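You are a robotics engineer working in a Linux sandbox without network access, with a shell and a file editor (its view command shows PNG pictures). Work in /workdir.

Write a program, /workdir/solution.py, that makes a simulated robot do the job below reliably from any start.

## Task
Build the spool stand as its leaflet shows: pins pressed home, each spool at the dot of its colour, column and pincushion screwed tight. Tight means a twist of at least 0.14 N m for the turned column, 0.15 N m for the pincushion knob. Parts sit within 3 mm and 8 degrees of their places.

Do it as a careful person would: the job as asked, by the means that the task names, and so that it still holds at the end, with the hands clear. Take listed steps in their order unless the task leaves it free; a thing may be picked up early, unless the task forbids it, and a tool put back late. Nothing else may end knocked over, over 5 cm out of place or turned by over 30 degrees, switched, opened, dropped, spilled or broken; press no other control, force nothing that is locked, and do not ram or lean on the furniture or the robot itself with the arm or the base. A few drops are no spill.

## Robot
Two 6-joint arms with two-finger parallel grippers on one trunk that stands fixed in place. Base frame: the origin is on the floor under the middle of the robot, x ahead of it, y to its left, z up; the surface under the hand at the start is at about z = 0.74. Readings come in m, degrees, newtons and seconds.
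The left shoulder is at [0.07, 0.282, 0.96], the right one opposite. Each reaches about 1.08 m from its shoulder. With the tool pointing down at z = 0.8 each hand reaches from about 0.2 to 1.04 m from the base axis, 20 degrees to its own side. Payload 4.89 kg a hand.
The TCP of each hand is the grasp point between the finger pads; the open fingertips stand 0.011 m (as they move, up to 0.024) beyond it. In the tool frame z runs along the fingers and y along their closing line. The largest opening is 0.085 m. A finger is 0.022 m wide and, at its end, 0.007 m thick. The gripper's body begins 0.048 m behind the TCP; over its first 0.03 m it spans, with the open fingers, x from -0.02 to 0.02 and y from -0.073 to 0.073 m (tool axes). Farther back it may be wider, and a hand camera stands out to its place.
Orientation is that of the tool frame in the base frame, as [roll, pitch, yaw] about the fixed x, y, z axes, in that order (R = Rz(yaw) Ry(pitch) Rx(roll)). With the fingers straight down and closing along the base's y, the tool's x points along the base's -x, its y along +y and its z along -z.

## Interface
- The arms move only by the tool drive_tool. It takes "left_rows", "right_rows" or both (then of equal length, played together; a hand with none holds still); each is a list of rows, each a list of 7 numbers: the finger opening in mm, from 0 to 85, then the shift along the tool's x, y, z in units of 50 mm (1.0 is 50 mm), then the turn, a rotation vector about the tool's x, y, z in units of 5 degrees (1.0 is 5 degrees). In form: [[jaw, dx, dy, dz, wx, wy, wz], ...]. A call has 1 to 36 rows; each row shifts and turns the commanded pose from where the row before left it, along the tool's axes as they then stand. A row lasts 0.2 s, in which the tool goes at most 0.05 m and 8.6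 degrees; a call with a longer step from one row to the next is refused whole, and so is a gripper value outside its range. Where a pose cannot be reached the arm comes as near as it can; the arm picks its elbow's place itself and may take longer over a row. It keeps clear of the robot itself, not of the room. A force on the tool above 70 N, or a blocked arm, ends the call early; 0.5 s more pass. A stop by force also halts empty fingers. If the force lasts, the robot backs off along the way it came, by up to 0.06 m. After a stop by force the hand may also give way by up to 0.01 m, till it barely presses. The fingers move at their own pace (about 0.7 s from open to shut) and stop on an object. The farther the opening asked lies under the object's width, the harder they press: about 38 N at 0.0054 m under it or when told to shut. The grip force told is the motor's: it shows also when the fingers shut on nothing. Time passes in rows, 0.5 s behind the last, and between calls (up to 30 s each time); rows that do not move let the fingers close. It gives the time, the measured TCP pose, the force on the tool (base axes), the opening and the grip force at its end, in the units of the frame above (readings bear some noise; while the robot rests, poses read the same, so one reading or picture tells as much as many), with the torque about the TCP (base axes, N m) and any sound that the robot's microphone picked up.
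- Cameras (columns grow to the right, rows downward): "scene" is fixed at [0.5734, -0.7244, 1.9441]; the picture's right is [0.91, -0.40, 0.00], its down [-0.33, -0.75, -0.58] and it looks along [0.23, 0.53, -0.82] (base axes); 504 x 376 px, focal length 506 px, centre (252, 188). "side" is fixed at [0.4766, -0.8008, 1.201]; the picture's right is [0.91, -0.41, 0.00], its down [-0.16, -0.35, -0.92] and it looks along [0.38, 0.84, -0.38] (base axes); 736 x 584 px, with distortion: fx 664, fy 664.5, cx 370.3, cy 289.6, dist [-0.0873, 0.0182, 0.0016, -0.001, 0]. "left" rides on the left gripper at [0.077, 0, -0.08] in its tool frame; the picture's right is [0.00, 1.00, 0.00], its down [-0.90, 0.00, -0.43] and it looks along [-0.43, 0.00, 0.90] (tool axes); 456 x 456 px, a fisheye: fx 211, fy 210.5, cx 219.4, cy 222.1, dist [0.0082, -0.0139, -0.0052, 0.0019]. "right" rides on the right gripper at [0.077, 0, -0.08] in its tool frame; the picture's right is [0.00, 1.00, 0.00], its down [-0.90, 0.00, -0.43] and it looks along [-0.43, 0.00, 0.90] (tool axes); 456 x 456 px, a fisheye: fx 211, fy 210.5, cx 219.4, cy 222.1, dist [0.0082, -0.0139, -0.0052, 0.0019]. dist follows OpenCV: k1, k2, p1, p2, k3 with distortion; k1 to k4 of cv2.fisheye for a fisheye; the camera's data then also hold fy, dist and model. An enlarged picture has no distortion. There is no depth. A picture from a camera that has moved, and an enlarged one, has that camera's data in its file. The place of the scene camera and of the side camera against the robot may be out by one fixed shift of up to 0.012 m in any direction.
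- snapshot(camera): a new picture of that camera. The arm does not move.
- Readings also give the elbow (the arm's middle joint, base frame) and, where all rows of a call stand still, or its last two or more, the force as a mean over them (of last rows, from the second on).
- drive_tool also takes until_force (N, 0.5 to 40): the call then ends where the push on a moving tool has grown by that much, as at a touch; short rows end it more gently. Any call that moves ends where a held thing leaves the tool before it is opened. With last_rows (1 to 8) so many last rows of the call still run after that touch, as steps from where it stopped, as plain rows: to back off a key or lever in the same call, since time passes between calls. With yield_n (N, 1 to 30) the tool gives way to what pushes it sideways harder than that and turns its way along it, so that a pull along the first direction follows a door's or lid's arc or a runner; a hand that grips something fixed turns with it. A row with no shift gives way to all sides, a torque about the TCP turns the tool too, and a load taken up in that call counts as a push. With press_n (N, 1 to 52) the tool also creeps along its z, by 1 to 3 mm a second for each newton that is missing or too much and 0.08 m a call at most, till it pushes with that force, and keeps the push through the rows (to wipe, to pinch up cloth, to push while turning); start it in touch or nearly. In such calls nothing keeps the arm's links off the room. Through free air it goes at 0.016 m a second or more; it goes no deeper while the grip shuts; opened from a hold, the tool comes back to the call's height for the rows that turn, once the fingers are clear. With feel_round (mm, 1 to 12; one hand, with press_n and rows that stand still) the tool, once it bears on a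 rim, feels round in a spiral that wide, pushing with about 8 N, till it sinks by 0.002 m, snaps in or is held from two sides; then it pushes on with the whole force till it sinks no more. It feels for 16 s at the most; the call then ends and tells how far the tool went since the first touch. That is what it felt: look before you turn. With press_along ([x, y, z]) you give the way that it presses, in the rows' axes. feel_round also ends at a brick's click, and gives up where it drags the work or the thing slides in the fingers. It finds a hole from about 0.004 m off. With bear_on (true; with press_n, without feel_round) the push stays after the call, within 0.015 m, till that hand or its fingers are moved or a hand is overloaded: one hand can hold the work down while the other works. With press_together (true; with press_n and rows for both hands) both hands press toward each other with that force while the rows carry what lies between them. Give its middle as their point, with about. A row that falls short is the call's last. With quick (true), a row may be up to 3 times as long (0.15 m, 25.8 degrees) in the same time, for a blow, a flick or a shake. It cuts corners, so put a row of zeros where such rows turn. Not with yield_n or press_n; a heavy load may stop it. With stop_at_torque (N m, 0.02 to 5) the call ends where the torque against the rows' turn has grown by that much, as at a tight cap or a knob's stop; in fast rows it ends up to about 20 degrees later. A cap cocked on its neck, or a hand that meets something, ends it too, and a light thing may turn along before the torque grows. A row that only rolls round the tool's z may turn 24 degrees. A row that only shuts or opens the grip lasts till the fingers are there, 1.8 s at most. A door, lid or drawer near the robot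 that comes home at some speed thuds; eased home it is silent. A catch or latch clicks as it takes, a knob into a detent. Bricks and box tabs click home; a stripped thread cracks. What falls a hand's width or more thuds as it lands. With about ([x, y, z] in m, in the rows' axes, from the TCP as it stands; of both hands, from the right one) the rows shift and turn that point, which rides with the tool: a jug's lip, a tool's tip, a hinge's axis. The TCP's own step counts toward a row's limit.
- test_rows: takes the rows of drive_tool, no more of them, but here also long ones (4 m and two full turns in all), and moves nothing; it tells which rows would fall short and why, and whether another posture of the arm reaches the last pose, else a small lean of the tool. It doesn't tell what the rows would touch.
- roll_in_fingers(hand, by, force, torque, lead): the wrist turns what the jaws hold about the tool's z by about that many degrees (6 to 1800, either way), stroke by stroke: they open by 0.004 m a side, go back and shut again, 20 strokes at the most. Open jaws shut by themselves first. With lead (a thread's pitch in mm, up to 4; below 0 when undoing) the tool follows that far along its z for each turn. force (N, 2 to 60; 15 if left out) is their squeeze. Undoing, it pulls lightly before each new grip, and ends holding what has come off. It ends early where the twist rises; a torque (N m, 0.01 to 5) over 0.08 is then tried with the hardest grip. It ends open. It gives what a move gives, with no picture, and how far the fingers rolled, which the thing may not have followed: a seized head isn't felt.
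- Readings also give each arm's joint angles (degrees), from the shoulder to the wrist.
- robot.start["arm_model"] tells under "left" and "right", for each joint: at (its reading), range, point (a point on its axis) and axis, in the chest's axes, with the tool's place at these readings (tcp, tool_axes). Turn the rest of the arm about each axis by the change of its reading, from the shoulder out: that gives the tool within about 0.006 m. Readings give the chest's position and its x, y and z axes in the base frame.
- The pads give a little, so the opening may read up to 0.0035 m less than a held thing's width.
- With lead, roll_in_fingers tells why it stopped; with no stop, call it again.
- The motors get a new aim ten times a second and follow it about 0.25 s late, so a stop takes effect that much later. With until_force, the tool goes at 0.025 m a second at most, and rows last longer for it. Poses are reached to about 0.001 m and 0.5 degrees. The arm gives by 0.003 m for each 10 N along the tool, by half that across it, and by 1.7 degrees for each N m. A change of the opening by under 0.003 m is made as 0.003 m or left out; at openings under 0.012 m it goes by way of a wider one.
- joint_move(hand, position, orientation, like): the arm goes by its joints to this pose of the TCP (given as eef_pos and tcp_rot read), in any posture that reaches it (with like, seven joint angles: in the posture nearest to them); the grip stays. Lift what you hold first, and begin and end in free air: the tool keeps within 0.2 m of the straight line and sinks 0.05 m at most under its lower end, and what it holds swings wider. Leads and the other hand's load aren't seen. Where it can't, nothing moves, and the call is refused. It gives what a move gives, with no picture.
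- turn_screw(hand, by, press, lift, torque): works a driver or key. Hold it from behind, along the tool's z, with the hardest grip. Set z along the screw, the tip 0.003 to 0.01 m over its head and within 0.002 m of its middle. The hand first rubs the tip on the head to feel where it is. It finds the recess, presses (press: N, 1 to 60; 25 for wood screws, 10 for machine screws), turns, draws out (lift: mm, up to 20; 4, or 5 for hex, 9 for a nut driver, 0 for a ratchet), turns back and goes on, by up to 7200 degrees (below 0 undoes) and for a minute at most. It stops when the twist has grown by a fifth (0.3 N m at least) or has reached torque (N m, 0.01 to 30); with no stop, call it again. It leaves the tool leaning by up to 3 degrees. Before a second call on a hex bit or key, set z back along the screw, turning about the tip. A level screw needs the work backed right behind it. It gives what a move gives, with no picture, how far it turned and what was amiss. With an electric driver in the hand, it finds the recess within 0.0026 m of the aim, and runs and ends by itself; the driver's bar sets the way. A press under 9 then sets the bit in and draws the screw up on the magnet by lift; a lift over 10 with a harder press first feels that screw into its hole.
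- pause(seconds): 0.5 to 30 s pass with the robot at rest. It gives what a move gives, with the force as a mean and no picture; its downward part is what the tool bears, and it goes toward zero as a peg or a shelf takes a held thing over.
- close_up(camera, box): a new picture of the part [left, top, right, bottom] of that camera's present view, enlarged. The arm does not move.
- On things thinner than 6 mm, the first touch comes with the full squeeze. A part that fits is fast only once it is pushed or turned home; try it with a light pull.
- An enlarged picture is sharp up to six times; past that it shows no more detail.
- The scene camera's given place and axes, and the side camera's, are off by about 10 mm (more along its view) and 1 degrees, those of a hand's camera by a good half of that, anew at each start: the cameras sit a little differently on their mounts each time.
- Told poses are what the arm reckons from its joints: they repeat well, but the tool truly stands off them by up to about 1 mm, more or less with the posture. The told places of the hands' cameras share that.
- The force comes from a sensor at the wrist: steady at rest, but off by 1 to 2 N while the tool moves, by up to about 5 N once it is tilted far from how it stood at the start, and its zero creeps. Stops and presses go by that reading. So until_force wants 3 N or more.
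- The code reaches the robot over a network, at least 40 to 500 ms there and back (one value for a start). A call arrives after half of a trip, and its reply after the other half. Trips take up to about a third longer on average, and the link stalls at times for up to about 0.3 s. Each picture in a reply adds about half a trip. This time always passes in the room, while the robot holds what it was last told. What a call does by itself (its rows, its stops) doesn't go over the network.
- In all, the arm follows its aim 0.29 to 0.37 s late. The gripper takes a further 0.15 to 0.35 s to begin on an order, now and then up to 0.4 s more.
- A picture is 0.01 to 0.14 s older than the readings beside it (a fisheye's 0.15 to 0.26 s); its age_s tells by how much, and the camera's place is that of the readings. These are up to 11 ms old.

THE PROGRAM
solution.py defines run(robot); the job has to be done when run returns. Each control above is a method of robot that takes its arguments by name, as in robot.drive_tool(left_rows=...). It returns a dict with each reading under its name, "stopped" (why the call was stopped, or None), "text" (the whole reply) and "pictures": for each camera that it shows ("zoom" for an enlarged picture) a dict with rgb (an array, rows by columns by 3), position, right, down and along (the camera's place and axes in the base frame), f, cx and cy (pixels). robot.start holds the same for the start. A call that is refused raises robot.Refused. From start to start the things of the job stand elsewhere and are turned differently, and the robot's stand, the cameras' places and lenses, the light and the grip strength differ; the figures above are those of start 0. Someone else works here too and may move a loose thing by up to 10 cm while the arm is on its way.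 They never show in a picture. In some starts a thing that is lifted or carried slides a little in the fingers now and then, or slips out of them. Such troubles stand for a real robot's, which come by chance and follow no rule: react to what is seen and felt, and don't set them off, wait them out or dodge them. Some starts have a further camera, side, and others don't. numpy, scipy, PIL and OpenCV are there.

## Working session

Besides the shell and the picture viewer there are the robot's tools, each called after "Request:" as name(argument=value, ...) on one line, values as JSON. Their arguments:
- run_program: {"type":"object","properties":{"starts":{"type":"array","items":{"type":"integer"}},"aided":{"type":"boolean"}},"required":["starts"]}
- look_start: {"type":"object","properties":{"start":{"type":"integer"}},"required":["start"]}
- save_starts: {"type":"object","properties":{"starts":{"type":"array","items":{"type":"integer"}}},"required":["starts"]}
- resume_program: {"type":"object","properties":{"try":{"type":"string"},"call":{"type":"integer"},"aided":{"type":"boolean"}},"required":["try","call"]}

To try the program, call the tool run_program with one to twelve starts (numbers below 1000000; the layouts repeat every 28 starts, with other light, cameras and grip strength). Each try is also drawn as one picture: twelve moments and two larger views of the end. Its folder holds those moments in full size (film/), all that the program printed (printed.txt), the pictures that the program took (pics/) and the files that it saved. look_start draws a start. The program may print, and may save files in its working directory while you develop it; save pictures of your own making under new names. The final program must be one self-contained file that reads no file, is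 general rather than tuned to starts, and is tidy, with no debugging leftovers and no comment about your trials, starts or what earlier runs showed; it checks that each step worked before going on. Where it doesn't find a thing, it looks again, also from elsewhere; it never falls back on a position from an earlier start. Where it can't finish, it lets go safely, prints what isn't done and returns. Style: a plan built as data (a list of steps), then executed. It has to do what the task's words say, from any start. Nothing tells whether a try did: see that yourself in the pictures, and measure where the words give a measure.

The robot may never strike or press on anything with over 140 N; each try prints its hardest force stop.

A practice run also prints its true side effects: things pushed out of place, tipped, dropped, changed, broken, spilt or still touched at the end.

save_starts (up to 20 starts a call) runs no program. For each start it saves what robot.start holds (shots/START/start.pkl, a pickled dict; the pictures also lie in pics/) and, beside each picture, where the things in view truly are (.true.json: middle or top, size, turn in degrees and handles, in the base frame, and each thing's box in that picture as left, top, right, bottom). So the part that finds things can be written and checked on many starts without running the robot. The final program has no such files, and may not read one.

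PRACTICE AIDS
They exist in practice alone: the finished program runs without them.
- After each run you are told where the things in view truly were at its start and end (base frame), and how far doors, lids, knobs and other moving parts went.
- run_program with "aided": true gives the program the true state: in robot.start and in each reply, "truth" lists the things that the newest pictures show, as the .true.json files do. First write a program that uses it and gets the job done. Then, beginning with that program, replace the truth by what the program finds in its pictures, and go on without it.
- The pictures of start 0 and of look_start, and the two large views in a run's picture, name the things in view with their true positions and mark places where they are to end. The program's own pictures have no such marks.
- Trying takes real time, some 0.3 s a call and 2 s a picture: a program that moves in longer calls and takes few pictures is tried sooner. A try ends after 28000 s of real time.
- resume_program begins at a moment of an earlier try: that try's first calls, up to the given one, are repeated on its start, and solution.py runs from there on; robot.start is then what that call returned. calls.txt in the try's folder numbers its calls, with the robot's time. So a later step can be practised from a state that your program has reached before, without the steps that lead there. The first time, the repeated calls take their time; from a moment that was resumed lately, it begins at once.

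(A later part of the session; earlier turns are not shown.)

```bash
cd /workdir && W=200 ./lg 010_start20 186 330
```

```text
[186 397s] l n3 [641.7 131. 886.6] roll 160.0 F [0.3 0.5 0.1] Tz 0.0 gap 44.6
[187 398s] l n1 [641.7 131.1 886.7] roll 160.0 F [0.3 0.5 0.2] Tz 0.01 gap 31.7
[188 401s] l n8 {press_n: 8.1} [641.9 131.1 886.7] roll 156.6 F [-1.9 1.1 9.4] Tz 0.15 gap 31.7
[189 403s] l n8 {press_n: 8.1} [642. 131.2 886.7] roll 152.6 F [-2.1 1. 7.8] Tz 0.19 gap 31.7
[190 405s] l n8 {press_n: 8.1} [642.1 131.3 886.7] roll 148.5 F [-1.9 1.4 7.1] Tz 0.22 gap 31.7
[191 408s] l n8 {press_n: 8.1} [642.2 131.4 886.7] roll 144.8 F [-1.9 1.8 7.7] Tz 0.24 gap 31.7
[192 410s] l n8 {press_n: 8.1} [642.3 131.4 886.6] roll 140.8 F [-2. 1.3 8.8] Tz 0.32 gap 31.7
[192 410s] left 1.4
[192 410s] release column left to go 1.4
[193 411s] l n3 [642.2 130.9 886.7] roll 140.4 F [ 2.6 1. -0.3] Tz 0.03 gap 31.7
[194 412s] l n1 [641.8 130.9 886.6] roll 140.4 F [ 0.4 0. -0.6] Tz 0.01 gap 45.4
[195 415s] l n7 [641.6 130.9 956.9] roll 140.4 F [ 0.2 0.2 -0.2] Tz -0.02 gap 45.4
[196 415s] fit base share 1.00 moved [ 3.7 -0.3 -0.1] turned [0. 0. 0.9] at [643. 129.7 752.3] truth-est [ 0. 0.3 -0.8]
[197 415s] fit column share 0.66 moved [ 0.4 -0.6 2.3] turned [ 0. 0. -0.] at [643.4 129.1 842.3] truth-est [-0.4 0.9 -2.3]
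[197 415s] STEP pin 1
[197 415s] take pin 1 left slant 0 for press [651.9 76.5 750.3]
[198 422s] l n25 [815.2 315. 892.3] roll -43.8 F [-0.3 0. -0.7] Tz 0.01 gap 24.1
[199 422s] settle pin 1 score 0.41 moved [ 3.1 -3.6 -0.1] at [817.6 311.6 781. ] truth-est [-7.6 44.4 0. ]
[200 423s] l n3 [818.2 311.6 881.7] roll -43.5 F [ 0.1 -0.2 0.2] Tz -0.01 gap 24.1
[201 425s] l n3 [818.2 311.7 881.9] roll -43.5 F [-0.2 -0.4 0.1] Tz 0.0 gap 24.1
[202 428s] l n15 {until_force: 5} [818.3 311.5 822.4] roll -43.5 F [ 0.1 0.1 -0.3] Tz 0.02 gap 24.1
[203 430s] l n1 [818.3 311.5 822.4] roll -43.5 F [ 0. 0.2 -0.3] Tz 0.01 gap 6.1
[204 430s] fit pin 1 in hand share 0.63 moved [ 1.2 0.2 -0.2] turned [-0.1 -0.2 0. ] at [816.8 312.5 781.2] truth-est [-6.8 43.5 -0.2]
[205 432s] l n5 [818. 310.9 852.4] roll -43.4 F [ 0.2 0.3 -0.9] Tz -0.01 gap 6.1
[206 436s] l n14 [652.4 75.2 884.7] roll -31.3 F [ 0.5 0.3 -0.9] Tz 0.03 gap 6.1
[207 436s] fit pin 1 in hand share 0.66 moved [ 0.2 0.1 -1.2] turned [-0.2 0.4 -0. ] at [651. 76.8 844.8] truth-est [159. 279.2 -63.8]
[208 436s] fit base share 0.71 moved [-0.3 -0.4 -0.1] turned [ 0. 0. -0.] at [642.7 129.3 752.2] truth-est [ 0.3 0.7 -0.7]
[209 438s] l n5 [652.7 74.9 847.1] roll -32.0 F [ 0.6 0. -0.8] Tz 0.02 gap 6.1
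[210 439s] l n3 [652.7 74.9 847.2] roll -32.0 F [ 0.5 0.4 -0.8] Tz 0.02 gap 6.1
[211 441s] l n10 {until_force: 4} [652.9 74.7 840.4] roll -32.0 F [0.5 0.2 0.2] Tz 0.01 gap 6.1 STOP5 force
[211 441s] left 15.3
[212 443s] l n8 {press_n: 7.2} [653.1 74.6 840.4] roll -31.9 F [-1. 0.7 6.4] Tz 0.01 gap 6.1
[212 443s] left 15.3
[213 460s] l n8 {press_n: 7.2, feel_round: 3} [651.8 76.6 839.5] roll -32.9 F [-2.3 -2.1 9.2] Tz 0.04 gap 6.1 {left_mean force: [0.21, 0.21, 6.65], right_mean force: [0.2, 0.84, 0.57], the left tool w
[213 460s] left 14.4
[214 461s] l n3 [652.2 77.4 840.3] roll -31.8 F [ 0.5 -0.1 -1. ] Tz 0.0 gap 6.1
[215 463s] l n6 [651.9 78.1 884.6] roll -31.9 F [-0.2 -0.2 -1.3] Tz -0.02 gap 6.1
[216 463s] fit pin 1 in hand share 0.75 moved [ 0.5 0.4 -1.2] turned [-0.1 0.6 0. ] at [650.4 80.1 845.9] truth-est [159.6 275.9 -64.9]
[217 463s] fit base share 0.67 moved [ 0.1 0.3 -0.2] turned [ 0. 0. -0.1] at [642.8 129.6 752. ] truth-est [ 0.2 0.4 -0.5]
[218 465s] l n5 [653.7 74.8 846. ] roll -32.0 F [-0.3 0.5 -0.7] Tz 0.0 gap 6.1
[219 467s] l n3 [653.7 74.8 845.9] roll -32.0 F [-0.3 0.6 -0.8] Tz 0.0 gap 6.1
[220 468s] l n11 {until_force: 4} [653.3 74.5 839.5] roll -32.0 F [0. 0.2 0.3] Tz -0.01 gap 6.1 STOP5 force
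[220 468s] left 15.7
[221 471s] l n8 {press_n: 7.2} [653.3 74.3 839.5] roll -32.0 F [0. 0. 6.] Tz 0.01 gap 6.1
[221 471s] left 15.7
[222 488s] l n8 {press_n: 7.2, feel_round: 3} [652.9 76.3 838.2] roll -32.9 F [-2.9 -2. 6.6] Tz 0.03 gap 6.1 {left_mean force: [0.12, 0.12, 6.54], right_mean force: [0.07, 0.94, 0.71], the left tool w
[222 488s] left 14.5
[223 489s] l n3 [653. 77.4 838.4] roll -32.5 F [-0.2 -0.5 0.3] Tz 0.01 gap 6.1
[224 491s] l n6 [653.2 77.1 883. ] roll -32.5 F [-0.3 0.8 -0.7] Tz -0.02 gap 6.1
[225 491s] fit pin 1 in hand share 0.68 moved [ 0.5 -0.2 -0.8] turned [ 0. 0.6 -0. ] at [651.4 78.7 845.1] truth-est [158.6 277.3 -64.1]
[226 491s] fit base share 0.67 moved [-0. -0.3 -0.1] turned [0. 0. 0.] at [642.8 129.4 751.9] truth-est [ 0.2 0.6 -0.4]
[227 493s] l n5 [653.2 75. 844.7] roll -31.9 F [ 0.1 -0.1 -0.1] Tz 0.0 gap 6.1
[228 494s] l n3 [653.3 75.1 844.7] roll -31.9 F [ 0.1 -0.1 -0.2] Tz 0.02 gap 6.1
[229 496s] l n10 {until_force: 4} [653. 75. 838.2] roll -31.8 F [0.1 0.4 0.1] Tz 0.01 gap 6.1 STOP4 force
[229 496s] left 15.4
[230 498s] l n8 {press_n: 7.8} [653.2 74.8 838.2] roll -31.8 F [-1.2 1. 6.6] Tz 0.01 gap 6.1
[230 498s] left 15.4
[231 515s] l n8 {press_n: 7.8, feel_round: 3} [656.3 75.3 837. ] roll -32.7 F [-1.6 1.1 4.7] Tz 0.01 gap 6.1 {left_mean force: [-0.38, -0.08, 7.01], right_mean force: [0.07, 0.89, 0.78], the left tool
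[231 515s] left 14.2
[232 516s] l n3 [656.2 75.3 837. ] roll -31.7 F [-0.1 0.7 -0.5] Tz -0.01 gap 6.1
[233 518s] l n6 [655.9 75.4 881.5] roll -31.7 F [-0.1 -0.3 -1.1] Tz -0.02 gap 6.1
[233 518s] TROUBLE the pin 1 does not go in
[233 518s] PREPARE
[234 520s] l n3 [655.9 75.4 881.5] roll -31.7 F [-0.2 -0.2 -1.1] Tz -0.01 gap 6.1
[235 521s] r n3 [ 420.5 -400. 1099.6] roll -18.7 F [-0.1 0.8 0.8] Tz 0.02 gap 85.3
[236 522s] r n1 [ 420.5 -400. 1099.6] roll -18.7 F [-0.1 0.8 0.9] Tz 0.02 gap 85.3
[237 526s] l n14 [ 483.2 261.4 1178.1] roll 4.0 F [0. 0. 0.] Tz -0.01 gap 6.1
[244 529s] l n7 [ 420.4 399.8 1099.2] roll -19.0 F [ 0.2 0.3 -0.2] Tz 0.01 gap 6.1
[245 531s] r n7 [ 484.2 -259.8 1179.6] roll 3.9 F [-0.6 1.3 0.4] Tz -0.08 gap 85.3
[251 531s] recognise leaflet 0.64 [1093.5 -148.2 782.2] tipped 0
[251 531s] fit base share 0.64 moved [1. 0.3 0.1] turned [0. 0. 0.1] at [643.8 129.7 752. ] truth-est [-0.8 0.3 -0.5]
[251 531s] fit base share 0.69 moved [-1.1 -0.1 0. ] turned [0. 0. 0.1] at [642.7 129.6 752. ] truth-est [ 0.3 0.4 -0.5]
[251 531s] recognise base 1.00 [642.7 129.6 752. ] tipped 0
[251 531s] recognise rack 0.85 [809.5 395.4 753.3] tipped 0
[251 531s] recognise deck 0.69 [1018.9 358.2 752.8] tipped 0
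[251 531s] recognise red spool 0.79 [754.5 -64.8 764.3] tipped 0
[251 531s] recognise yellow spool 0.66 [882.9 -11.2 764.1] tipped 0
[251 531s] recognise green spool 0.77 [ 812.7 -193. 764.2] tipped 0
[251 531s] recognise blue spool 0.80 [741.3 37.8 764.2] tipped 0
[251 531s] recognise pink spool 0.76 [ 917.5 -153.8 764.3] tipped 0
[251 531s] recognise knob 0.77 [ 674.3 -154.9 758.8] tipped 0
[251 531s] recognise bobbin 1 0.62 [862.4 -75.2 745.7] tipped 0
[251 531s] recognise bobbin 2 0.55 [956.6 35.5 745.7] tipped 0
[251 531s] recognise thimble 0.45 [ 861.3 -211.3 751. ] tipped 0
[252 540s] r n7 [ 420.2 -399.9 1099.7] roll -19.0 F [0. 1.3 0.9] Tz 0.0 gap 85.3
[253 543s] l n11 [ 717. 259.8 1079.5] roll 2.1 F [ 0.8 -0.1 -1.2] Tz 0.0 gap 6.1
[260 547s] l n11 [ 420.3 399.3 1098.8] roll -18.7 F [ 0.2 -0.4 -0.7] Tz 0.0 gap 6.1
[261 550s] r n11 [ 718.4 -260.1 1079.1] roll 2.1 F [-0.2 0.8 0.6] Tz 0.0 gap 85.3
[267 550s] recognise thimble 0.55 [ 864.3 -210.7 750.9] tipped 0
[268 553s] l n5 [ 420.4 400.1 1129.3] roll -18.8 F [ 0.1 0.6 -0.8] Tz 0.0 gap 6.1
[269 556s] r n11 [ 419.9 -400. 1100.4] roll -18.8 F [-0.1 0.8 0.6] Tz 0.0 gap 85.3
[270 560s] l n17 [816.8 315.2 884.5] roll -28.8 F [-0.2 0.3 -0.2] Tz -0.01 gap 6.1
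[271 560s] fit pin 1 in hand share 0.61 moved [-0.5 -0.4 0.3] turned [-0.1 2.3 -0. ] at [815. 315.2 846.2] truth-est [ -5. 40.8 -65.2]
[272 560s] fit rack share 0.81 moved [-1.1 -0.7 -0.2] turned [ 0. 0. -0.] at [808.4 394.7 753.2] 
[273 562s] l n5 [813.7 315.4 847. ] roll -29.2 F [-0.8 -0.1 -0.4] Tz 0.0 gap 6.1
[274 564s] l n3 [813.7 315.5 847.1] roll -29.2 F [-0.5 0.2 -0.3] Tz 0.0 gap 6.1
[275 565s] l n12 {until_force: 4} [814.1 315.8 839.7] roll -29.2 F [-0.2 0.2 0. ] Tz 0.01 gap 6.1 STOP5 force
[275 565s] left 20.2
[276 568s] l n8 {press_n: 7.7} [814.3 315.7 839.6] roll -29.2 F [-1.7 0.3 7.5] Tz 0.01 gap 6.1
[276 568s] left 20.1
[277 585s] l n8 {press_n: 7.7, feel_round: 3} [817.7 316.3 838.4] roll -30.2 F [-2. 0. 6.5] Tz 0.0 gap 6.1 {left_mean force: [-0.25, -0.19, 7.06], right_mean force: [-0.1, 0.87, 0.98], the left tool w
[277 585s] left 18.9
[278 586s] l n3 [817.7 316.2 838.6] roll -29.7 F [-0.4 0. 2.2] Tz 0.0 gap 6.1
[279 587s] l n3 [817.6 316.2 838.6] roll -29.7 F [-0.2 -0.1 -0.1] Tz -0.01 gap 6.1
[280 589s] l n6 [817.2 316.1 883.6] roll -29.7 F [ 0.3 0.1 -1.4] Tz -0.02 gap 6.1
[281 589s] fit pin 1 in hand share 0.66 moved [ 1.6 0.4 -1.1] turned [0.2 1. 0. ] at [815.7 316.4 846.3] truth-est [ -5.7 39.6 -65.3]
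[282 589s] fit rack share 0.80 moved [ 0.1 0.2 -0.1] turned [0. 0. 0.] at [808.5 394.9 753. ] 
[283 591s] l n5 [814.3 314.8 846.5] roll -29.3 F [-0.3 0.1 -0.7] Tz -0.01 gap 6.1
[284 593s] l n3 [814.3 314.8 846.5] roll -29.3 F [ 0.1 0.1 -0.9] Tz -0.01 gap 6.1
[285 594s] l n13 {until_force: 4} [814.5 314.8 838.9] roll -29.3 F [0.2 0.3 0.4] Tz -0.02 gap 6.1 STOP5 force
[285 594s] left 20.5
[286 597s] l n8 {press_n: 7.1} [814.9 314.7 838.8] roll -29.3 F [-0.9 0.7 5.6] Tz 0.0 gap 6.1
[286 597s] left 20.4
[287 614s] l n8 {press_n: 7.1, feel_round: 3} [815.7 312.5 817.9] roll -30.3 F [ 1.6 -1.7 4.9] Tz 0.0 gap 6.1 {left_mean force: [0.03, 0.11, 5.84], right_mean force: [-0.16, 0.87, 0.97], the left tool
[287 614s] left -0.5
[287 614s] left -0.5
[287 614s] left -0.5
[287 614s] left -0.5
[287 614s] left -0.5
[287 614s] left -0.5
[287 614s] release pin 1 left to go -0.5
[288 616s] l n3 [815.2 312.7 818. ] roll -29.2 F [ 0.4 -0.9 2.8] Tz 0.01 gap 6.1
[289 617s] l n3 [815.2 312.7 818. ] roll -29.1 F [-0.1 -0.8 0.2] Tz 0.02 gap 6.1
[290 619s] l n1 [815.2 312.6 818.1] roll -29.1 F [-0.3 -0.7 0.1] Tz 0.02 gap 24.1
[291 621s] l n7 [815.1 312.5 888.2] roll -29.1 F [-0.1 0.1 -0.6] Tz -0.02 gap 24.1
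[291 621s] STEP pin 1
[291 621s] take pin 1 left slant 0 for press [651.7 76.4 750. ]
[292 624s] l n5 [813.5 315.4 892. ] roll -43.7 F [ 0.1 0.2 -0.5] Tz -0.01 gap 24.1
[293 624s] settle pin 1 score 0.45 moved [ 3.3 -4.5 -0.1] at [816.7 310.5 781. ] truth-est [-7.7 45.5 0. ]
[294 625s] l n3 [816.4 311.1 881.9] roll -43.3 F [ 0.1 0.2 -0.9] Tz 0.02 gap 24.1
[295 626s] l n3 [816.4 311.1 881.9] roll -43.3 F [ 0.1 0.3 -1. ] Tz 0.01 gap 24.1
[296 630s] l n15 {until_force: 5} [817.1 311. 821.7] roll -43.3 F [ 0.5 0.2 -0.8] Tz 0.01 gap 24.1
[297 632s] l n1 [817.1 310.9 821.8] roll -43.3 F [ 0.3 -0.1 -0.7] Tz 0.02 gap 6.1
[298 632s] fit pin 1 in hand share 0.66 moved [ 1.4 0.4 -0. ] turned [-0.1 1.1 0. ] at [816. 311.7 781. ] truth-est [-7. 44.3 -0. ]
[299 634s] l n5 [816.9 310.9 851.4] roll -43.3 F [ 0.3 -0.1 -1.9] Tz -0.01 gap 6.1
[300 637s] l n14 [651.6 76.2 884.9] roll -31.7 F [-0.1 -0.2 -0.9] Tz 0.0 gap 6.1
[301 637s] fit pin 1 in hand share 0.69 moved [ 0.1 0.3 -1. ] turned [-0.4 -0.8 0. ] at [651.3 76.7 845.1] truth-est [157.7 279.3 -64.1]
[302 637s] fit base share 0.70 moved [ 0.4 -0.2 0. ] turned [ 0. 0. -0.1] at [643.1 129.3 752. ] truth-est [-0.1 0.7 -0.5]
[303 640s] l n5 [652.7 75.9 846.5] roll -31.7 F [ 0.3 0. -0.7] Tz 0.02 gap 6.1
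[304 641s] l n3 [652.7 75.9 846.5] roll -31.7 F [ 0.2 -0.2 -0.4] Tz 0.01 gap 6.1
[305 642s] l n10 {until_force: 4} [652.7 75.6 839.8] roll -31.7 F [ 0.2 -0.3 -0.2] Tz 0.02 gap 6.1 STOP5 force
[305 642s] left 15.0
[306 645s] l n8 {press_n: 7.6} [652.9 75.4 839.7] roll -31.7 F [-1. 0.1 6.5] Tz 0.04 gap 6.1
[306 645s] left 14.9
[307 662s] l n8 {press_n: 7.6, feel_round: 3} [652.2 77.7 838.7] roll -33.0 F [-2.9 -0.7 7.3] Tz 0.04 gap 6.1 {left_mean force: [-0.26, -0.17, 6.79], right_mean force: [-0.38, 0.99, 0.68], the left to
[307 662s] left 13.9
[308 663s] l n3 [652.5 78.6 838.7] roll -32.1 F [-0.1 -0.4 -0.4] Tz 0.0 gap 6.1
[309 665s] l n6 [652.7 78.3 883.1] roll -32.1 F [-0.1 0. -1.7] Tz -0.01 gap 6.1
[310 665s] fit pin 1 in hand share 0.60 moved [ 1.1 0.3 -1.6] turned [-0.1 1. 0. ] at [651.2 80. 844.9] truth-est [157.8 276. -63.9]
[311 665s] fit base share 0.67 moved [ 0.1 0.2 -0. ] turned [ 0. 0. -0.] at [643.1 129.5 752. ] truth-est [-0.1 0.5 -0.5]
[312 667s] l n5 [653.5 74.9 845.7] roll -31.9 F [ 0.3 0.2 -0.7] Tz -0.01 gap 6.1
[313 668s] l n3 [653.5 74.9 845.7] roll -31.9 F [ 0.1 0. -0.7] Tz -0.01 gap 6.1
[314 670s] l n11 {until_force: 4} [653. 74.9 838.7] roll -31.9 F [-0.2 0.7 -0.1] Tz 0.0 gap 6.1 STOP5 force
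[314 670s] left 15.4
[315 672s] l n8 {press_n: 7.3} [653.4 74.6 838.7] roll -31.8 F [-1.8 1.3 8.1] Tz 0.01 gap 6.1
[315 672s] left 15.5
[316 689s] l n8 {press_n: 7.3, feel_round: 3} [654. 77.3 837.4] roll -33.0 F [-3.2 -1.7 7.2] Tz 0.03 gap 6.1 {left_mean force: [-0.64, -0.32, 6.4], right_mean force: [-0.62, 0.98, 0.73], the left tool
[316 689s] left 14.1
[317 691s] l n3 [655.5 77.9 837.5] roll -32.1 F [-1. 0.9 -1. ] Tz -0.01 gap 6.1
[318 692s] l n6 [655.2 77.9 882.2] roll -32.1 F [-0.4 0. -1.5] Tz -0.01 gap 6.1
[319 692s] fit pin 1 in hand share 0.66 moved [ 1.2 -0.3 -1. ] turned [ 0. 0.4 -0. ] at [653.1 80.1 844.9] truth-est [155.9 275.9 -63.9]
[320 692s] fit base share 0.66 moved [-0. -0.2 -0. ] turned [0. 0. 0.1] at [643.1 129.4 752. ] truth-est [-0.1 0.6 -0.5]
[321 695s] l n5 [654.3 74.4 844.7] roll -32.0 F [ 0.2 0.4 -0.7] Tz 0.0 gap 6.1
[322 696s] l n3 [654.3 74.4 844.7] roll -32.0 F [ 0.3 0.5 -0.6] Tz 0.0 gap 6.1
[323 698s] l n11 {until_force: 4} [654.2 74.3 837.5] roll -32.0 F [ 0.4 -0.3 -0.1] Tz 0.0 gap 6.1 STOP5 force
[323 698s] left 15.2
[324 700s] l n8 {press_n: 7.4} [654.4 74.2 837.5] roll -31.9 F [-0.8 0.2 6.4] Tz 0.0 gap 6.1
[324 700s] left 15.2
[325 712s] l n8 {press_n: 7.4, feel_round: 3} [654.1 72.8 827.4] roll -31.8 F [0.2 0.5 0.3] Tz -0.03 gap 6.1 STOP8 it sank and bears again, or is held from two sides; the commanded pose is now the mea
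[325 712s] left 5.1
[326 714s] l n10 {press_n: 15.4} [654.5 72.5 822.3] roll -31.8 F [-2. 1.1 14.6] Tz 0.01 gap 6.1 {left_mean force: [-1.76, 0.91, 12.12], right_mean force: [-0.59, 0.8, 0.94], heard: snap}
[326 714s] left -0.0
[326 714s] left -0.0
[326 714s] release pin 1 left to go -0.0
[327 716s] l n3 [654.5 72.6 822.5] roll -31.8 F [-0.1 0.3 3. ] Tz 0.01 gap 6.1
[328 717s] l n3 [654.4 72.6 822.5] roll -31.8 F [ 0.3 0.4 -0.2] Tz -0.01 gap 6.1
[329 718s] l n1 [654.4 72.6 822.5] roll -31.8 F [ 0.2 0.2 -0.2] Tz 0.0 gap 24.1
[330 721s] l n7 [654.6 72.3 893.2] roll -31.8 F [-0.2 -0.3 -1. ] Tz -0.03 gap 24.1
```

```bash
cd /workdir && ls runs/010_start20/v0[12]*.jpg | tr '\n' ' '; cat mont.py; cat runs/010_start20/printed.txt | head -40; tail -2 runs/010_start*/log.txt
```

```text
runs/010_start20/v0101_pano.jpg runs/010_start20/v0109_pano.jpg runs/010_start20/v0117_pano.jpg runs/010_start20/v0125_pano.jpg runs/010_start20/v0128_set_column.jpg runs/010_start20/v0133_fit_column.jpg runs/010_start20/v0136_fit_column.jpg runs/010_start20/v0143_set_column.jpg runs/010_start20/v0147_fit_column.jpg runs/010_start20/v0150_fit_column.jpg runs/010_start20/v0151_fit_base.jpg runs/010_start20/v0196_fit_base.jpg runs/010_start20/v0197_fit_column.jpg runs/010_start20/v0199_set_pin1.jpg runs/010_start20/v0204_fit_pin1.jpg runs/010_start20/v0207_fit_pin1.jpg runs/010_start20/v0208_fit_base.jpg runs/010_start20/v0216_fit_pin1.jpg runs/010_start20/v0217_fit_base.jpg runs/010_start20/v0225_fit_pin1.jpg runs/010_start20/v0226_fit_base.jpg runs/010_start20/v0243_pano.jpg runs/010_start20/v0251_fit_base.jpg runs/010_start20/v0251_pano.jpg runs/010_start20/v0259_pano.jpg runs/010_start20/v0267_pano.jpg runs/010_start20/v0271_fit_pin1.jpg runs/010_start20/v0272_fit_rack.jpg runs/010_start20/v0281_fit_pin1.jpg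 runs/010_start20/v0282_fit_rack.jpg runs/010_start20/v0293_set_pin1.jpg runs/010_start20/v0298_fit_pin1.jpg import sys, cv2, numpy as np
def mont(files, out, cols=3, w=None, labels=None):
    ims=[cv2.imread(f) if isinstance(f,str) else f for f in files]
    ims=[i if i is not None else np.zeros((50,50,3),np.uint8) for i in ims]
    if w: ims=[cv2.resize(i,(w,int(i.shape[0]*w/i.shape[1])),interpolation=cv2.INTER_AREA if i.shape[1]>w else cv2.INTER_CUBIC) for i in ims]
    H=max(i.shape[0] for i in ims); W=max(i.shape[1] for i in ims)
    rows=(len(ims)+cols-1)//cols
    M=np.zeros((rows*H,cols*W,3),np.uint8)
    for k,i in enumerate(ims):
        r,c=divmod(k,cols); M[r*H:r*H+i.shape[0],c*W:c*W+i.shape[1]]=i
        if labels: cv2.putText(M,str(labels[k]),(c*W+4,r*H+16),cv2.FONT_HERSHEY_SIMPLEX,0.55,(0,255,255),1,cv2.LINE_AA)
    cv2.imwrite(out,M)
if __name__=='__main__':
    out=sys.argv[1]; cols=int(sys.argv[2]); w=int(sys.argv[3]) or None
    fs=sys.argv[4:]
    mont(fs,out,cols,w,[f.split('/')[-1][:-4] for f in fs])
column: the column is not where it was
pin 1: the pin 1 does not go in
pin 2: the pin 2 does not go in
pin 3: the pin 3 does not go in
pin 3: the left hand did not arrive: stopped in row 12 (left hand): the held thing left the tool; the commanded pose is now the measured one
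pin 3: the pin 3 is nowhere to be seen
pin 3: the pin 3 is nowhere to be seen
pin 3: the pin 3 is nowhere to be seen
pin 3: the pin 3 is nowhere to be seen
Not done: pin 3, pin 4, pin 5, red spool, yellow spool, green spool, blue spool, pink spool, deck, knob, bobbin 1, bobbin 2, thimbletail: option used in invalid context -- 2
```

```bash
cd /workdir && R=runs/010_start20; python mont.py tmp/m.jpg 3 620 $R/v0199_set_pin1.jpg $R/v0204_fit_pin1.jpg $R/v0207_fit_pin1.jpg $R/v0208_fit_base.jpg $R/v0196_fit_base.jpg $R/v0197_fit_column.jpg; for r in runs/010*; do tail -n 1 $r/log.txt; done
```

```text
[766 1412s] END real 2481
[233 506s] END real 749
[406 745s] END real 1181
```

View /workdir/tmp/m.jpg

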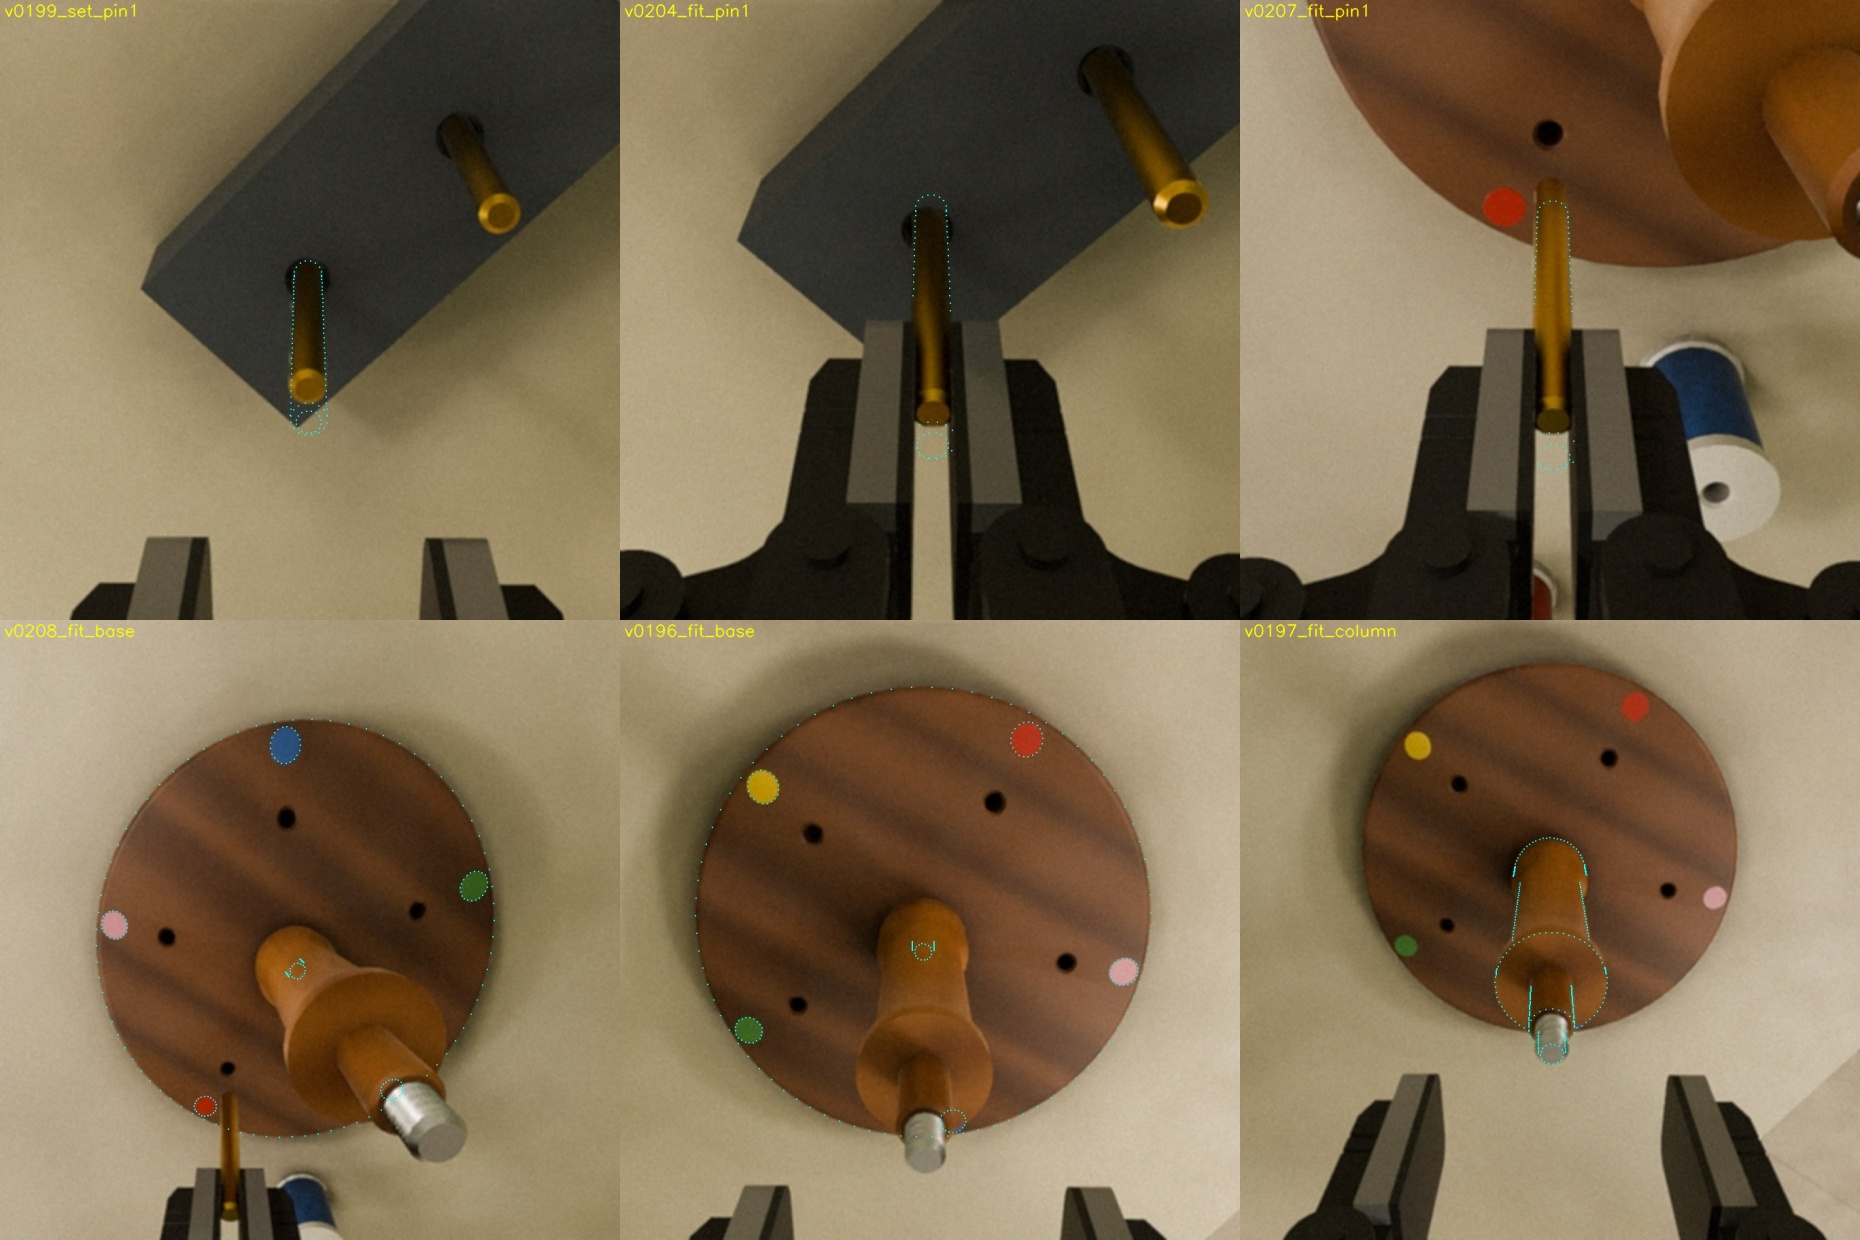

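```bash
cd /workdir && W=170 ./lg 010_start20 330 620 | grep -E "fit pin|settle|TROUBLE|STEP|until_force: 4|feel_round|heard|left the" | sed -E 's/truth-est.*//; s/\{left_mean.*//'
```

```text
[332 721s] fit pin 1 share 0.80 moved [ 0.1 -0.2 -1.4] turned [ 0.5 -0.2 0. ] at [652.1 76. 783.7] 
[332 721s] STEP pin 2
[334 726s] settle pin 2 score 0.41 moved [ 1.7 3.1 -0.2] at [812.7 358. 780.9] 
[339 734s] fit pin 2 in hand share 0.56 moved [-0.1 0.2 -0.2] turned [-0.8 0.2 0. ] at [812.6 358.2 781.1] 
[342 740s] fit pin 2 in hand share 0.62 moved [ 0.1 -0.1 -2.1] turned [ 0.5 -1.8 0. ] at [695.7 122. 846. ] 
[346 746s] l n11 {until_force: 4} [697.6 121.9 839.4] roll -23.9 F [0.5 0.1 0. ] Tz 0.0 gap 6.1 STOP5 force
[348 765s] l n8 {press_n: 7.6, feel_round: 3} [701.1 121.5 837.7] roll -24.7 F [-0.6 -0.4 5.6] Tz -0.01 gap 6.1 
[351 768s] fit pin 2 in hand share 0.64 moved [ 0.7 -0.3 -0.9] turned [-0.4 2.9 -0. ] at [699.3 122.3 845.1] 
[355 773s] l n10 {until_force: 4} [697.6 123. 838.3] roll -24.4 F [-0.6 -0.4 0.6] Tz 0.01 gap 6.1 STOP4 force
[357 792s] l n8 {press_n: 7.4, feel_round: 3} [695.2 123.1 836.9] roll -25.5 F [ 0.6 -2. 7.1] Tz 0.0 gap 6.1 
[360 796s] fit pin 2 in hand share 0.62 moved [ 1. 0.4 -1.7] turned [ 0.5 -0.5 -0. ] at [694.1 123.4 845.7] 
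[364 801s] l n10 {until_force: 4} [697.1 121.8 836.8] roll -24.3 F [-0.2 0. 0. ] Tz 0.0 gap 6.1 STOP4 force
[366 820s] l n8 {press_n: 7.5, feel_round: 3} [701.4 121.8 835.3] roll -25.0 F [-0.2 1.3 5. ] Tz 0.01 gap 6.1 
[368 823s] TROUBLE the pin 2 does not go in
[406 868s] fit pin 2 in hand share 0.62 moved [ 1.5 0.1 -0.5] turned [-0.4 1.2 0. ] at [811.5 314.3 847.1] 
[410 873s] l n13 {until_force: 4} [814.8 315.4 837.9] roll 1.1 F [0.2 0. 0.5] Tz 0.01 gap 6.1 STOP5 force
[412 882s] l n8 {press_n: 7.6, feel_round: 3} [815.5 317. 818. ] roll 1.2 F [ 0.1 -1. 0.3] Tz 0.02 gap 6.1 STOP8 it sank and bears again, or is held from two sides; the c
[415 904s] l n7 {press_n: 5.6, feel_round: 2} [816.5 316.5 817.5] roll 0.3 F [0. 1.1 5.1] Tz 0.0 gap 6.1 
[418 908s] STEP pin 2
[420 911s] settle pin 2 score 0.46 moved [ 4.4 0. -0.1] at [816.9 314.8 780.9] 
[425 919s] fit pin 2 in hand share 0.63 moved [ 0.4 0.1 -0.3] turned [-0.3 -0.1 -0. ] at [816.5 314.8 781.2] 
[428 924s] fit pin 2 in hand share 0.73 moved [ 0.2 -0.3 -1.5] turned [ 0.2 -0.8 -0. ] at [696.2 121.6 846.1] 
[432 930s] l n10 {until_force: 4} [698.2 121.1 839.9] roll -24.4 F [-0.7 -0.6 0. ] Tz 0.02 gap 6.1 STOP5 force
[434 949s] l n8 {press_n: 7.9, feel_round: 3} [697.6 123.3 838.1] roll -25.4 F [-2.2 -1.9 7.9] Tz 0.02 gap 6.1 
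[437 952s] fit pin 2 in hand share 0.72 moved [ 0.5 0. -2.2] turned [ 0. -0.2 0. ] at [696.3 125.1 845.9] 
[441 957s] l n11 {until_force: 4} [698.9 120.6 838.2] roll -24.1 F [ 0.4 -0.4 -0.2] Tz 0.02 gap 6.1 STOP5 force
[443 977s] l n8 {press_n: 7.9, feel_round: 3} [698.8 122.7 836.7] roll -25.4 F [-4.3 -2.7 12.1] Tz 0.02 gap 6.1 
[446 980s] fit pin 2 in hand share 0.70 moved [ 1.1 -0.2 -1.9] turned [-0. 0.9 -0. ] at [696.2 125.4 847.9] 
[450 985s] l n11 {until_force: 4} [699.8 120.2 834.5] roll -24.4 F [ 0.4 -1. -0.4] Tz 0.01 gap 6.1 STOP5 force
[459 999s] fit pin 2 share 0.87 moved [ 0.2 -0.3 -2.1] turned [-0.5 -0.6 0. ] at [696.7 122.4 782.9] 
[459 999s] STEP pin 3
[461 1004s] settle pin 3 score 0.42 moved [3.2 4.8 0. ] at [811. 399.4 781. ] 
[466 1012s] fit pin 3 in hand share 0.62 moved [ 1.4 -0.3 -0.1] turned [-1. 1.5 -0. ] at [810.3 398.1 781.1] 
[469 1018s] fit pin 3 in hand share 0.61 moved [ 0.4 -0.2 -1.4] turned [ 1. -1.5 0. ] at [667.3 178. 844.8] 
[473 1023s] l n10 {until_force: 4} [668.7 180.9 840.4] roll 43.3 F [-0.7 0.3 0.7] Tz 0.02 gap 6.1 STOP4 force
[475 1042s] l n8 {press_n: 7.6, feel_round: 3} [671.7 181.9 838.6] roll 42.4 F [-2.6 2.9 6.2] Tz -0.01 gap 6.1 
[478 1046s] fit pin 3 in hand share 0.65 moved [ 1.6 -0.1 -1. ] turned [-0. 1.7 -0. ] at [668. 178.5 844.9] 
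[482 1051s] l n10 {until_force: 4} [669.1 181.4 839. ] roll 43.7 F [-0.6 0. -0.2] Tz 0.01 gap 6.1 STOP4 force
[484 1070s] l n8 {press_n: 7.6, feel_round: 3} [671.3 182.2 837.2] roll 42.6 F [-1.5 1.1 7.7] Tz -0.02 gap 6.1 
[487 1074s] fit pin 3 in hand share 0.74 moved [0.5 0.3 2.3] turned [0. 2.6 0. ] at [668.2 180.1 841.6] 
[491 1079s] l n10 {until_force: 4} [667.8 180.1 837.9] roll 44.3 F [0.2 0.1 0. ] Tz 0.01 gap 6.1 STOP6 force
[493 1098s] l n8 {press_n: 7.2, feel_round: 3} [666.1 180.1 836.7] roll 43.0 F [ 1.8 -4.4 7. ] Tz 0.04 gap 6.1 
[495 1101s] TROUBLE the pin 3 does not go in
[533 1141s] fit pin 3 in hand share 0.93 moved [ 0.1 -0.1 -1. ] turned [-0.1 1.6 -0. ] at [813.5 315. 847.3] 
[537 1146s] l n13 {until_force: 4} [813.1 315.6 838.5] roll 0.6 F [ 0.3 0.2 -0.1] Tz -0.01 gap 6.1 STOP6 force
[539 1166s] l n8 {press_n: 7.0, feel_round: 3} [813. 318.2 837.5] roll -0.3 F [-0.9 -2.2 5.4] Tz 0.0 gap 6.1 
[543 1170s] fit pin 3 in hand share 0.91 moved [ 1.5 -0.1 -0.9] turned [ 0.1 3.4 -0. ] at [811.1 319.3 843.9] 
[547 1177s] l n12 {until_force: 4} [812.9 314.9 818.2] roll 1.0 F [-0.5 0.2 -0.9] Tz 0.01 gap 6.1
[549 1180s] STEP pin 3
[551 1183s] settle pin 3 score 0.47 moved [4.6 0.2 0.1] at [817.1 315.1 781.1] 
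[556 1191s] fit pin 3 in hand share 0.61 moved [ 0.8 0. -0.4] turned [-0.2 -0.5 -0. ] at [816.2 315.1 781.5] 
[558 1196s] l n12 [666.8 179.3 883.4] roll 42.9 F [ 0.2 -0.1 -1.4] Tz 0.0 gap 0.0 STOP12 the held thing left the tool; the commanded pose is now the measured one {left_me
[558 1196s] TROUBLE the left hand did not arrive: STOP12 the held thing left the tool; the commanded pose is now the measured one
[609 1245s] STEP pin 3
[609 1245s] TROUBLE the pin 3 is nowhere to be seen
```

```bash
cd /workdir && W=160 ./lg 010_start4 78 160 | grep -v recognise
```

```text
[78 219s] settle column score 0.78 moved [-1.2 -0. 1. ] at [608.8 120. 816.7] truth-est [-0.8 1. -0.7]
[79 221s] r n3 [609.2 119.8 923.9] roll 3.2 F [0.2 0. 0.9] Tz 0.02 gap 45.6
[80 223s] r n3 [609.2 119.8 923.9] roll 3.2 F [ 0.1 -0.1 0.8] Tz 0.02 gap 45.6
[81 227s] r n15 {until_force: 5} [609.4 120.1 864.2] roll 3.2 F [0.2 0.3 0.9] Tz 0.01 gap 45.6
[82 229s] r n1 [609.4 120.1 864.4] roll 3.2 F [0.2 0.4 1.1] Tz 0.02 gap 31.5
[83 229s] fit column in hand share 0.63 moved [ 0.1 -0.8 -0.4] turned [-0.5 0. -0. ] at [609. 119.2 817.1] truth-est [-1. 0.8 -1.1]
[84 231s] r n5 [608.9 119.8 893.6] roll 3.2 F [ 0.6 0. -0.6] Tz 0.0 gap 31.5
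[85 235s] r n11 [682.3 -36.6 945.6] roll 3.0 F [ 0.4 -0.5 -0.2] Tz 0.01 gap 31.5
[86 235s] fit column in hand share 0.70 moved [ 0.5 -0.3 -0.8] turned [-0.3 -0.1 -0. ] at [681.7 -38.4 899.2] truth-est [-0.7 1.4 -2.2]
[87 235s] fit base share 1.00 moved [0.6 0.2 0.3] turned [0. 0. 0.] at [682. -37.8 752.6] truth-est [-1. 0.8 -1.1]
[88 238s] r n5 [683.1 -36.3 908.2] roll 3.0 F [ 0.3 -0.2 -0.1] Tz 0.02 gap 31.5
[89 239s] r n3 [683.1 -36.3 908.3] roll 3.0 F [ 0.4 0. -0.3] Tz 0.03 gap 31.5
[90 242s] r n10 {until_force: 4} [682.4 -36.2 892.2] roll 3.0 F [-0.7 -1.2 0.3] Tz 0.03 gap 31.5 STOP8 force
[90 242s] left 5.5
[90 242s] left 5.5
[90 242s] left 5.5
[91 244s] r n8 {press_n: 9.7} [682.2 -36.5 891.9] roll 2.9 F [-4.2 -3.4 8.3] Tz 0.03 gap 31.5
[92 250s] r n22 {press_n: 9.7, stop_at_torque: 0.08} [681.7 -36.8 891.3] roll 161.9 F [-3.8 3. 8.8] Tz 0.06 gap 31.5 
[93 252s] r n34 {press_n: 9.7, stop_at_torque: 0.08} [683.5 -37.8 891.8] roll 175.2 F [-0.1 7.2 8.4] Tz -0.01 gap 31.5 {right hand out of reach, approached as f
[94 254s] r n34 {press_n: 9.7, stop_at_torque: 0.08} [683.8 -37.9 891.7] roll 175.2 F [-1.4 7.7 9.5] Tz -0.02 gap 31.5 {right hand out of reach, approached as f
[95 255s] r n34 {press_n: 9.7, stop_at_torque: 0.08} [683.9 -38.7 892. ] roll 175.5 F [1.3 7.6 7.1] Tz 0.03 gap 31.5 {right hand out of reach, approached as far
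[96 257s] r n34 {press_n: 9.7, stop_at_torque: 0.08} [684.2 -39.3 891.9] roll 175.5 F [0.8 8.9 9.3] Tz -0.01 gap 31.5 {right hand out of reach, approached as fa
[97 259s] r n34 {press_n: 9.7, stop_at_torque: 0.08} [684.2 -40. 892. ] roll 175.4 F [0.5 9. 9.1] Tz -0.01 gap 31.5 {right hand out of reach, approached as far 
[98 260s] r n34 {press_n: 9.7, stop_at_torque: 0.08} [685.1 -43.3 891.4] roll 175.3 F [0.1 4.6 8.2] Tz 0.0 gap 31.5 {right hand out of reach, approached as far 
[99 262s] r n34 {press_n: 9.7, stop_at_torque: 0.08} [685.2 -43.6 891.4] roll 175.3 F [-2. 6.4 10.1] Tz 0.02 gap 31.5 {right hand out of reach, approached as fa
[100 264s] r n34 {press_n: 9.7, stop_at_torque: 0.08} [685.3 -43.8 891.5] roll 175.2 F [-1.3 6.6 7.9] Tz 0.02 gap 31.5 {right hand out of reach, approached as f
[101 265s] r n34 {press_n: 9.7, stop_at_torque: 0.08} [685.4 -44.5 891.8] roll 175.1 F [-2.3 7.7 8.6] Tz 0.02 gap 31.5 {right hand out of reach, approached as f
[102 267s] r n34 {press_n: 9.7, stop_at_torque: 0.08} [684.9 -46.5 891.7] roll 175.3 F [-6.7 4.2 9. ] Tz 0.05 gap 31.5 {right hand out of reach, approached as f
[103 268s] r n34 {press_n: 9.7, stop_at_torque: 0.08} [685.3 -48.7 891.9] roll 175.2 F [-7.8 2.1 9.5] Tz 0.04 gap 31.5 {right hand out of reach, approached as f
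[104 270s] r n34 {press_n: 9.7, stop_at_torque: 0.08} [685.3 -49.7 891.9] roll 175.2 F [-7.2 0.5 8.5] Tz 0.05 gap 31.5 {right hand out of reach, approached as f
[105 272s] r n34 {press_n: 9.7, stop_at_torque: 0.08} [685.5 -50.6 891.6] roll 175.3 F [-7.1 0.7 8. ] Tz 0.05 gap 31.5 {right hand out of reach, approached as f
[106 273s] r n34 {press_n: 9.7, stop_at_torque: 0.08} [686.1 -51.1 891.8] roll 175.5 F [-6.7 3.2 8.7] Tz 0.01 gap 31.5 {right hand out of reach, approached as f
[107 275s] r n34 {press_n: 9.7, stop_at_torque: 0.08} [686.4 -51.6 892. ] roll 175.3 F [-6.3 5.4 9.8] Tz 0.02 gap 31.5 {right hand out of reach, approached as f
[108 277s] r n34 {press_n: 9.7, stop_at_torque: 0.08} [686.8 -52.1 892.2] roll 175.3 F [-5.9 7.1 9.7] Tz 0.01 gap 31.5 {right hand out of reach, approached as f
[109 278s] r n34 {press_n: 9.7, stop_at_torque: 0.08} [688.5 -54.1 891.8] roll 175.2 F [-2.7 3.6 7.4] Tz 0.03 gap 31.5 {right hand out of reach, approached as f
[109 278s] TROUBLE the column does not get tight
[109 278s] left 5.1
[109 278s] release column left to go 5.1
[110 280s] r n3 [688.7 -55.4 891.3] roll 175.1 F [-0.5 2.6 -0.1] Tz 0.01 gap 31.5
[111 282s] r n1 [688.8 -55.1 890.6] roll 175.2 F [ 0.8 0.3 -0.2] Tz 0.0 gap 45.1
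[112 285s] r n7 [688.6 -55.4 960.7] roll 175.2 F [ 1.2 0.5 -0.7] Tz 0.01 gap 45.1
[112 285s] PREPARE
[113 286s] l n3 [ 419.8 399.8 1099.2] roll -18.9 F [ 0. -0.2 0.2] Tz -0.01 gap 85.3
[114 288s] l n1 [ 419.8 399.8 1099.2] roll -18.9 F [ 0. -0.1 0.1] Tz 0.0 gap 85.3
[115 289s] r n3 [688.6 -55.4 960.6] roll 175.2 F [ 0.9 0.4 -0.8] Tz 0.01 gap 45.1
[116 291s] r n1 [688.6 -55.4 960.6] roll 175.2 F [ 0.9 0.4 -0.7] Tz 0.01 gap 59.2
[117 297s] r n22 [ 415.5 -396.4 1101.2] roll -17.7 F [ 1.2 0.1 -0.4] Tz 0.0 gap 59.2
[118 300s] l n7 [ 482.5 259.7 1180. ] roll 3.9 F [ 0. -0.1 0.1] Tz 0.04 gap 85.3
[125 306s] l n7 [ 420.2 399.5 1099.1] roll -18.5 F [0.1 0.1 0.1] Tz 0.01 gap 85.3
[126 308s] r n7 [ 482.8 -258.5 1179.4] roll 4.4 F [ 0.4 0.3 -1.3] Tz 0.02 gap 85.3
[132 308s] STEP column
[132 308s] take column right slant 0 for screw [689.6 -55.3 764.5]
[133 322s] r n12 [696.9 -69.3 960.9] roll -7.4 F [ 0.4 -0.2 0. ] Tz 0.01 gap 45.1
[134 324s] r n3 [696.9 -69.5 961. ] roll -7.4 F [ 0.7 -0.2 0.2] Tz 0.01 gap 45.1
[135 327s] r n16 {until_force: 5} [697.2 -69.3 904.7] roll -7.4 F [ 1. -0.2 1.6] Tz 0.03 gap 45.1 STOP14 force
[136 329s] r n4 [696.9 -69. 934.1] roll -7.3 F [ 0.5 -0.2 0.1] Tz 0.0 gap 45.1
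[136 329s] TROUBLE the fingers touched something beside the column
[136 329s] PREPARE
[137 331s] l n3 [ 419.9 399.6 1099.3] roll -18.6 F [-0.3 0. 0.4] Tz 0.01 gap 85.3
[138 332s] l n1 [ 419.9 399.5 1099.3] roll -18.6 F [-0.1 0.1 0.5] Tz 0.01 gap 85.3
[139 334s] r n3 [696.9 -69.1 934.1] roll -7.3 F [ 0.5 -0.2 0.2] Tz 0.0 gap 45.1
[140 336s] r n1 [697. -69.2 934.1] roll -7.5 F [0.6 0.1 0.2] Tz 0.0 gap 59.2
[141 340s] r n18 [ 421.9 -401.7 1100.8] roll -19.3 F [ 0.7 -0.3 0.4] Tz 0.01 gap 59.2
[142 343s] l n7 [ 482.8 259.9 1180. ] roll 4.2 F [-0.6 -0.1 0.6] Tz 0.03 gap 85.3
[149 348s] l n7 [ 420.3 399.8 1099.7] roll -18.5 F [ 0.2 -0.3 -0.2] Tz 0.01 gap 85.3
[150 351s] r n7 [ 481.8 -260. 1179.9] roll 4.4 F [ 0.9 0.5 -1.1] Tz 0.0 gap 85.3
[156 351s] STEP column
[156 351s] take column right slant 0 for screw [689.5 -55.1 764.6]
[157 364s] r n12 [697.8 -69.5 962.4] roll -7.4 F [0.7 0.1 0.5] Tz 0.02 gap 45.1
[158 365s] r n3 [697.7 -69.7 962.5] roll -7.4 F [0.3 0. 0.5] Tz 0.02 gap 45.1
[159 369s] r n17 {until_force: 5} [697.8 -69.2 904.3] roll -7.4 F [ 0.5 -0.4 1.6] Tz 0.03 gap 45.1 STOP15 force
[160 371s] r n4 [697.6 -68.8 934.4] roll -7.4 F [ 0.5 0.2 -0.3] Tz 0.01 gap 45.1
[160 371s] TROUBLE the fingers touched something beside the column
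[160 371s] PREPARE
```

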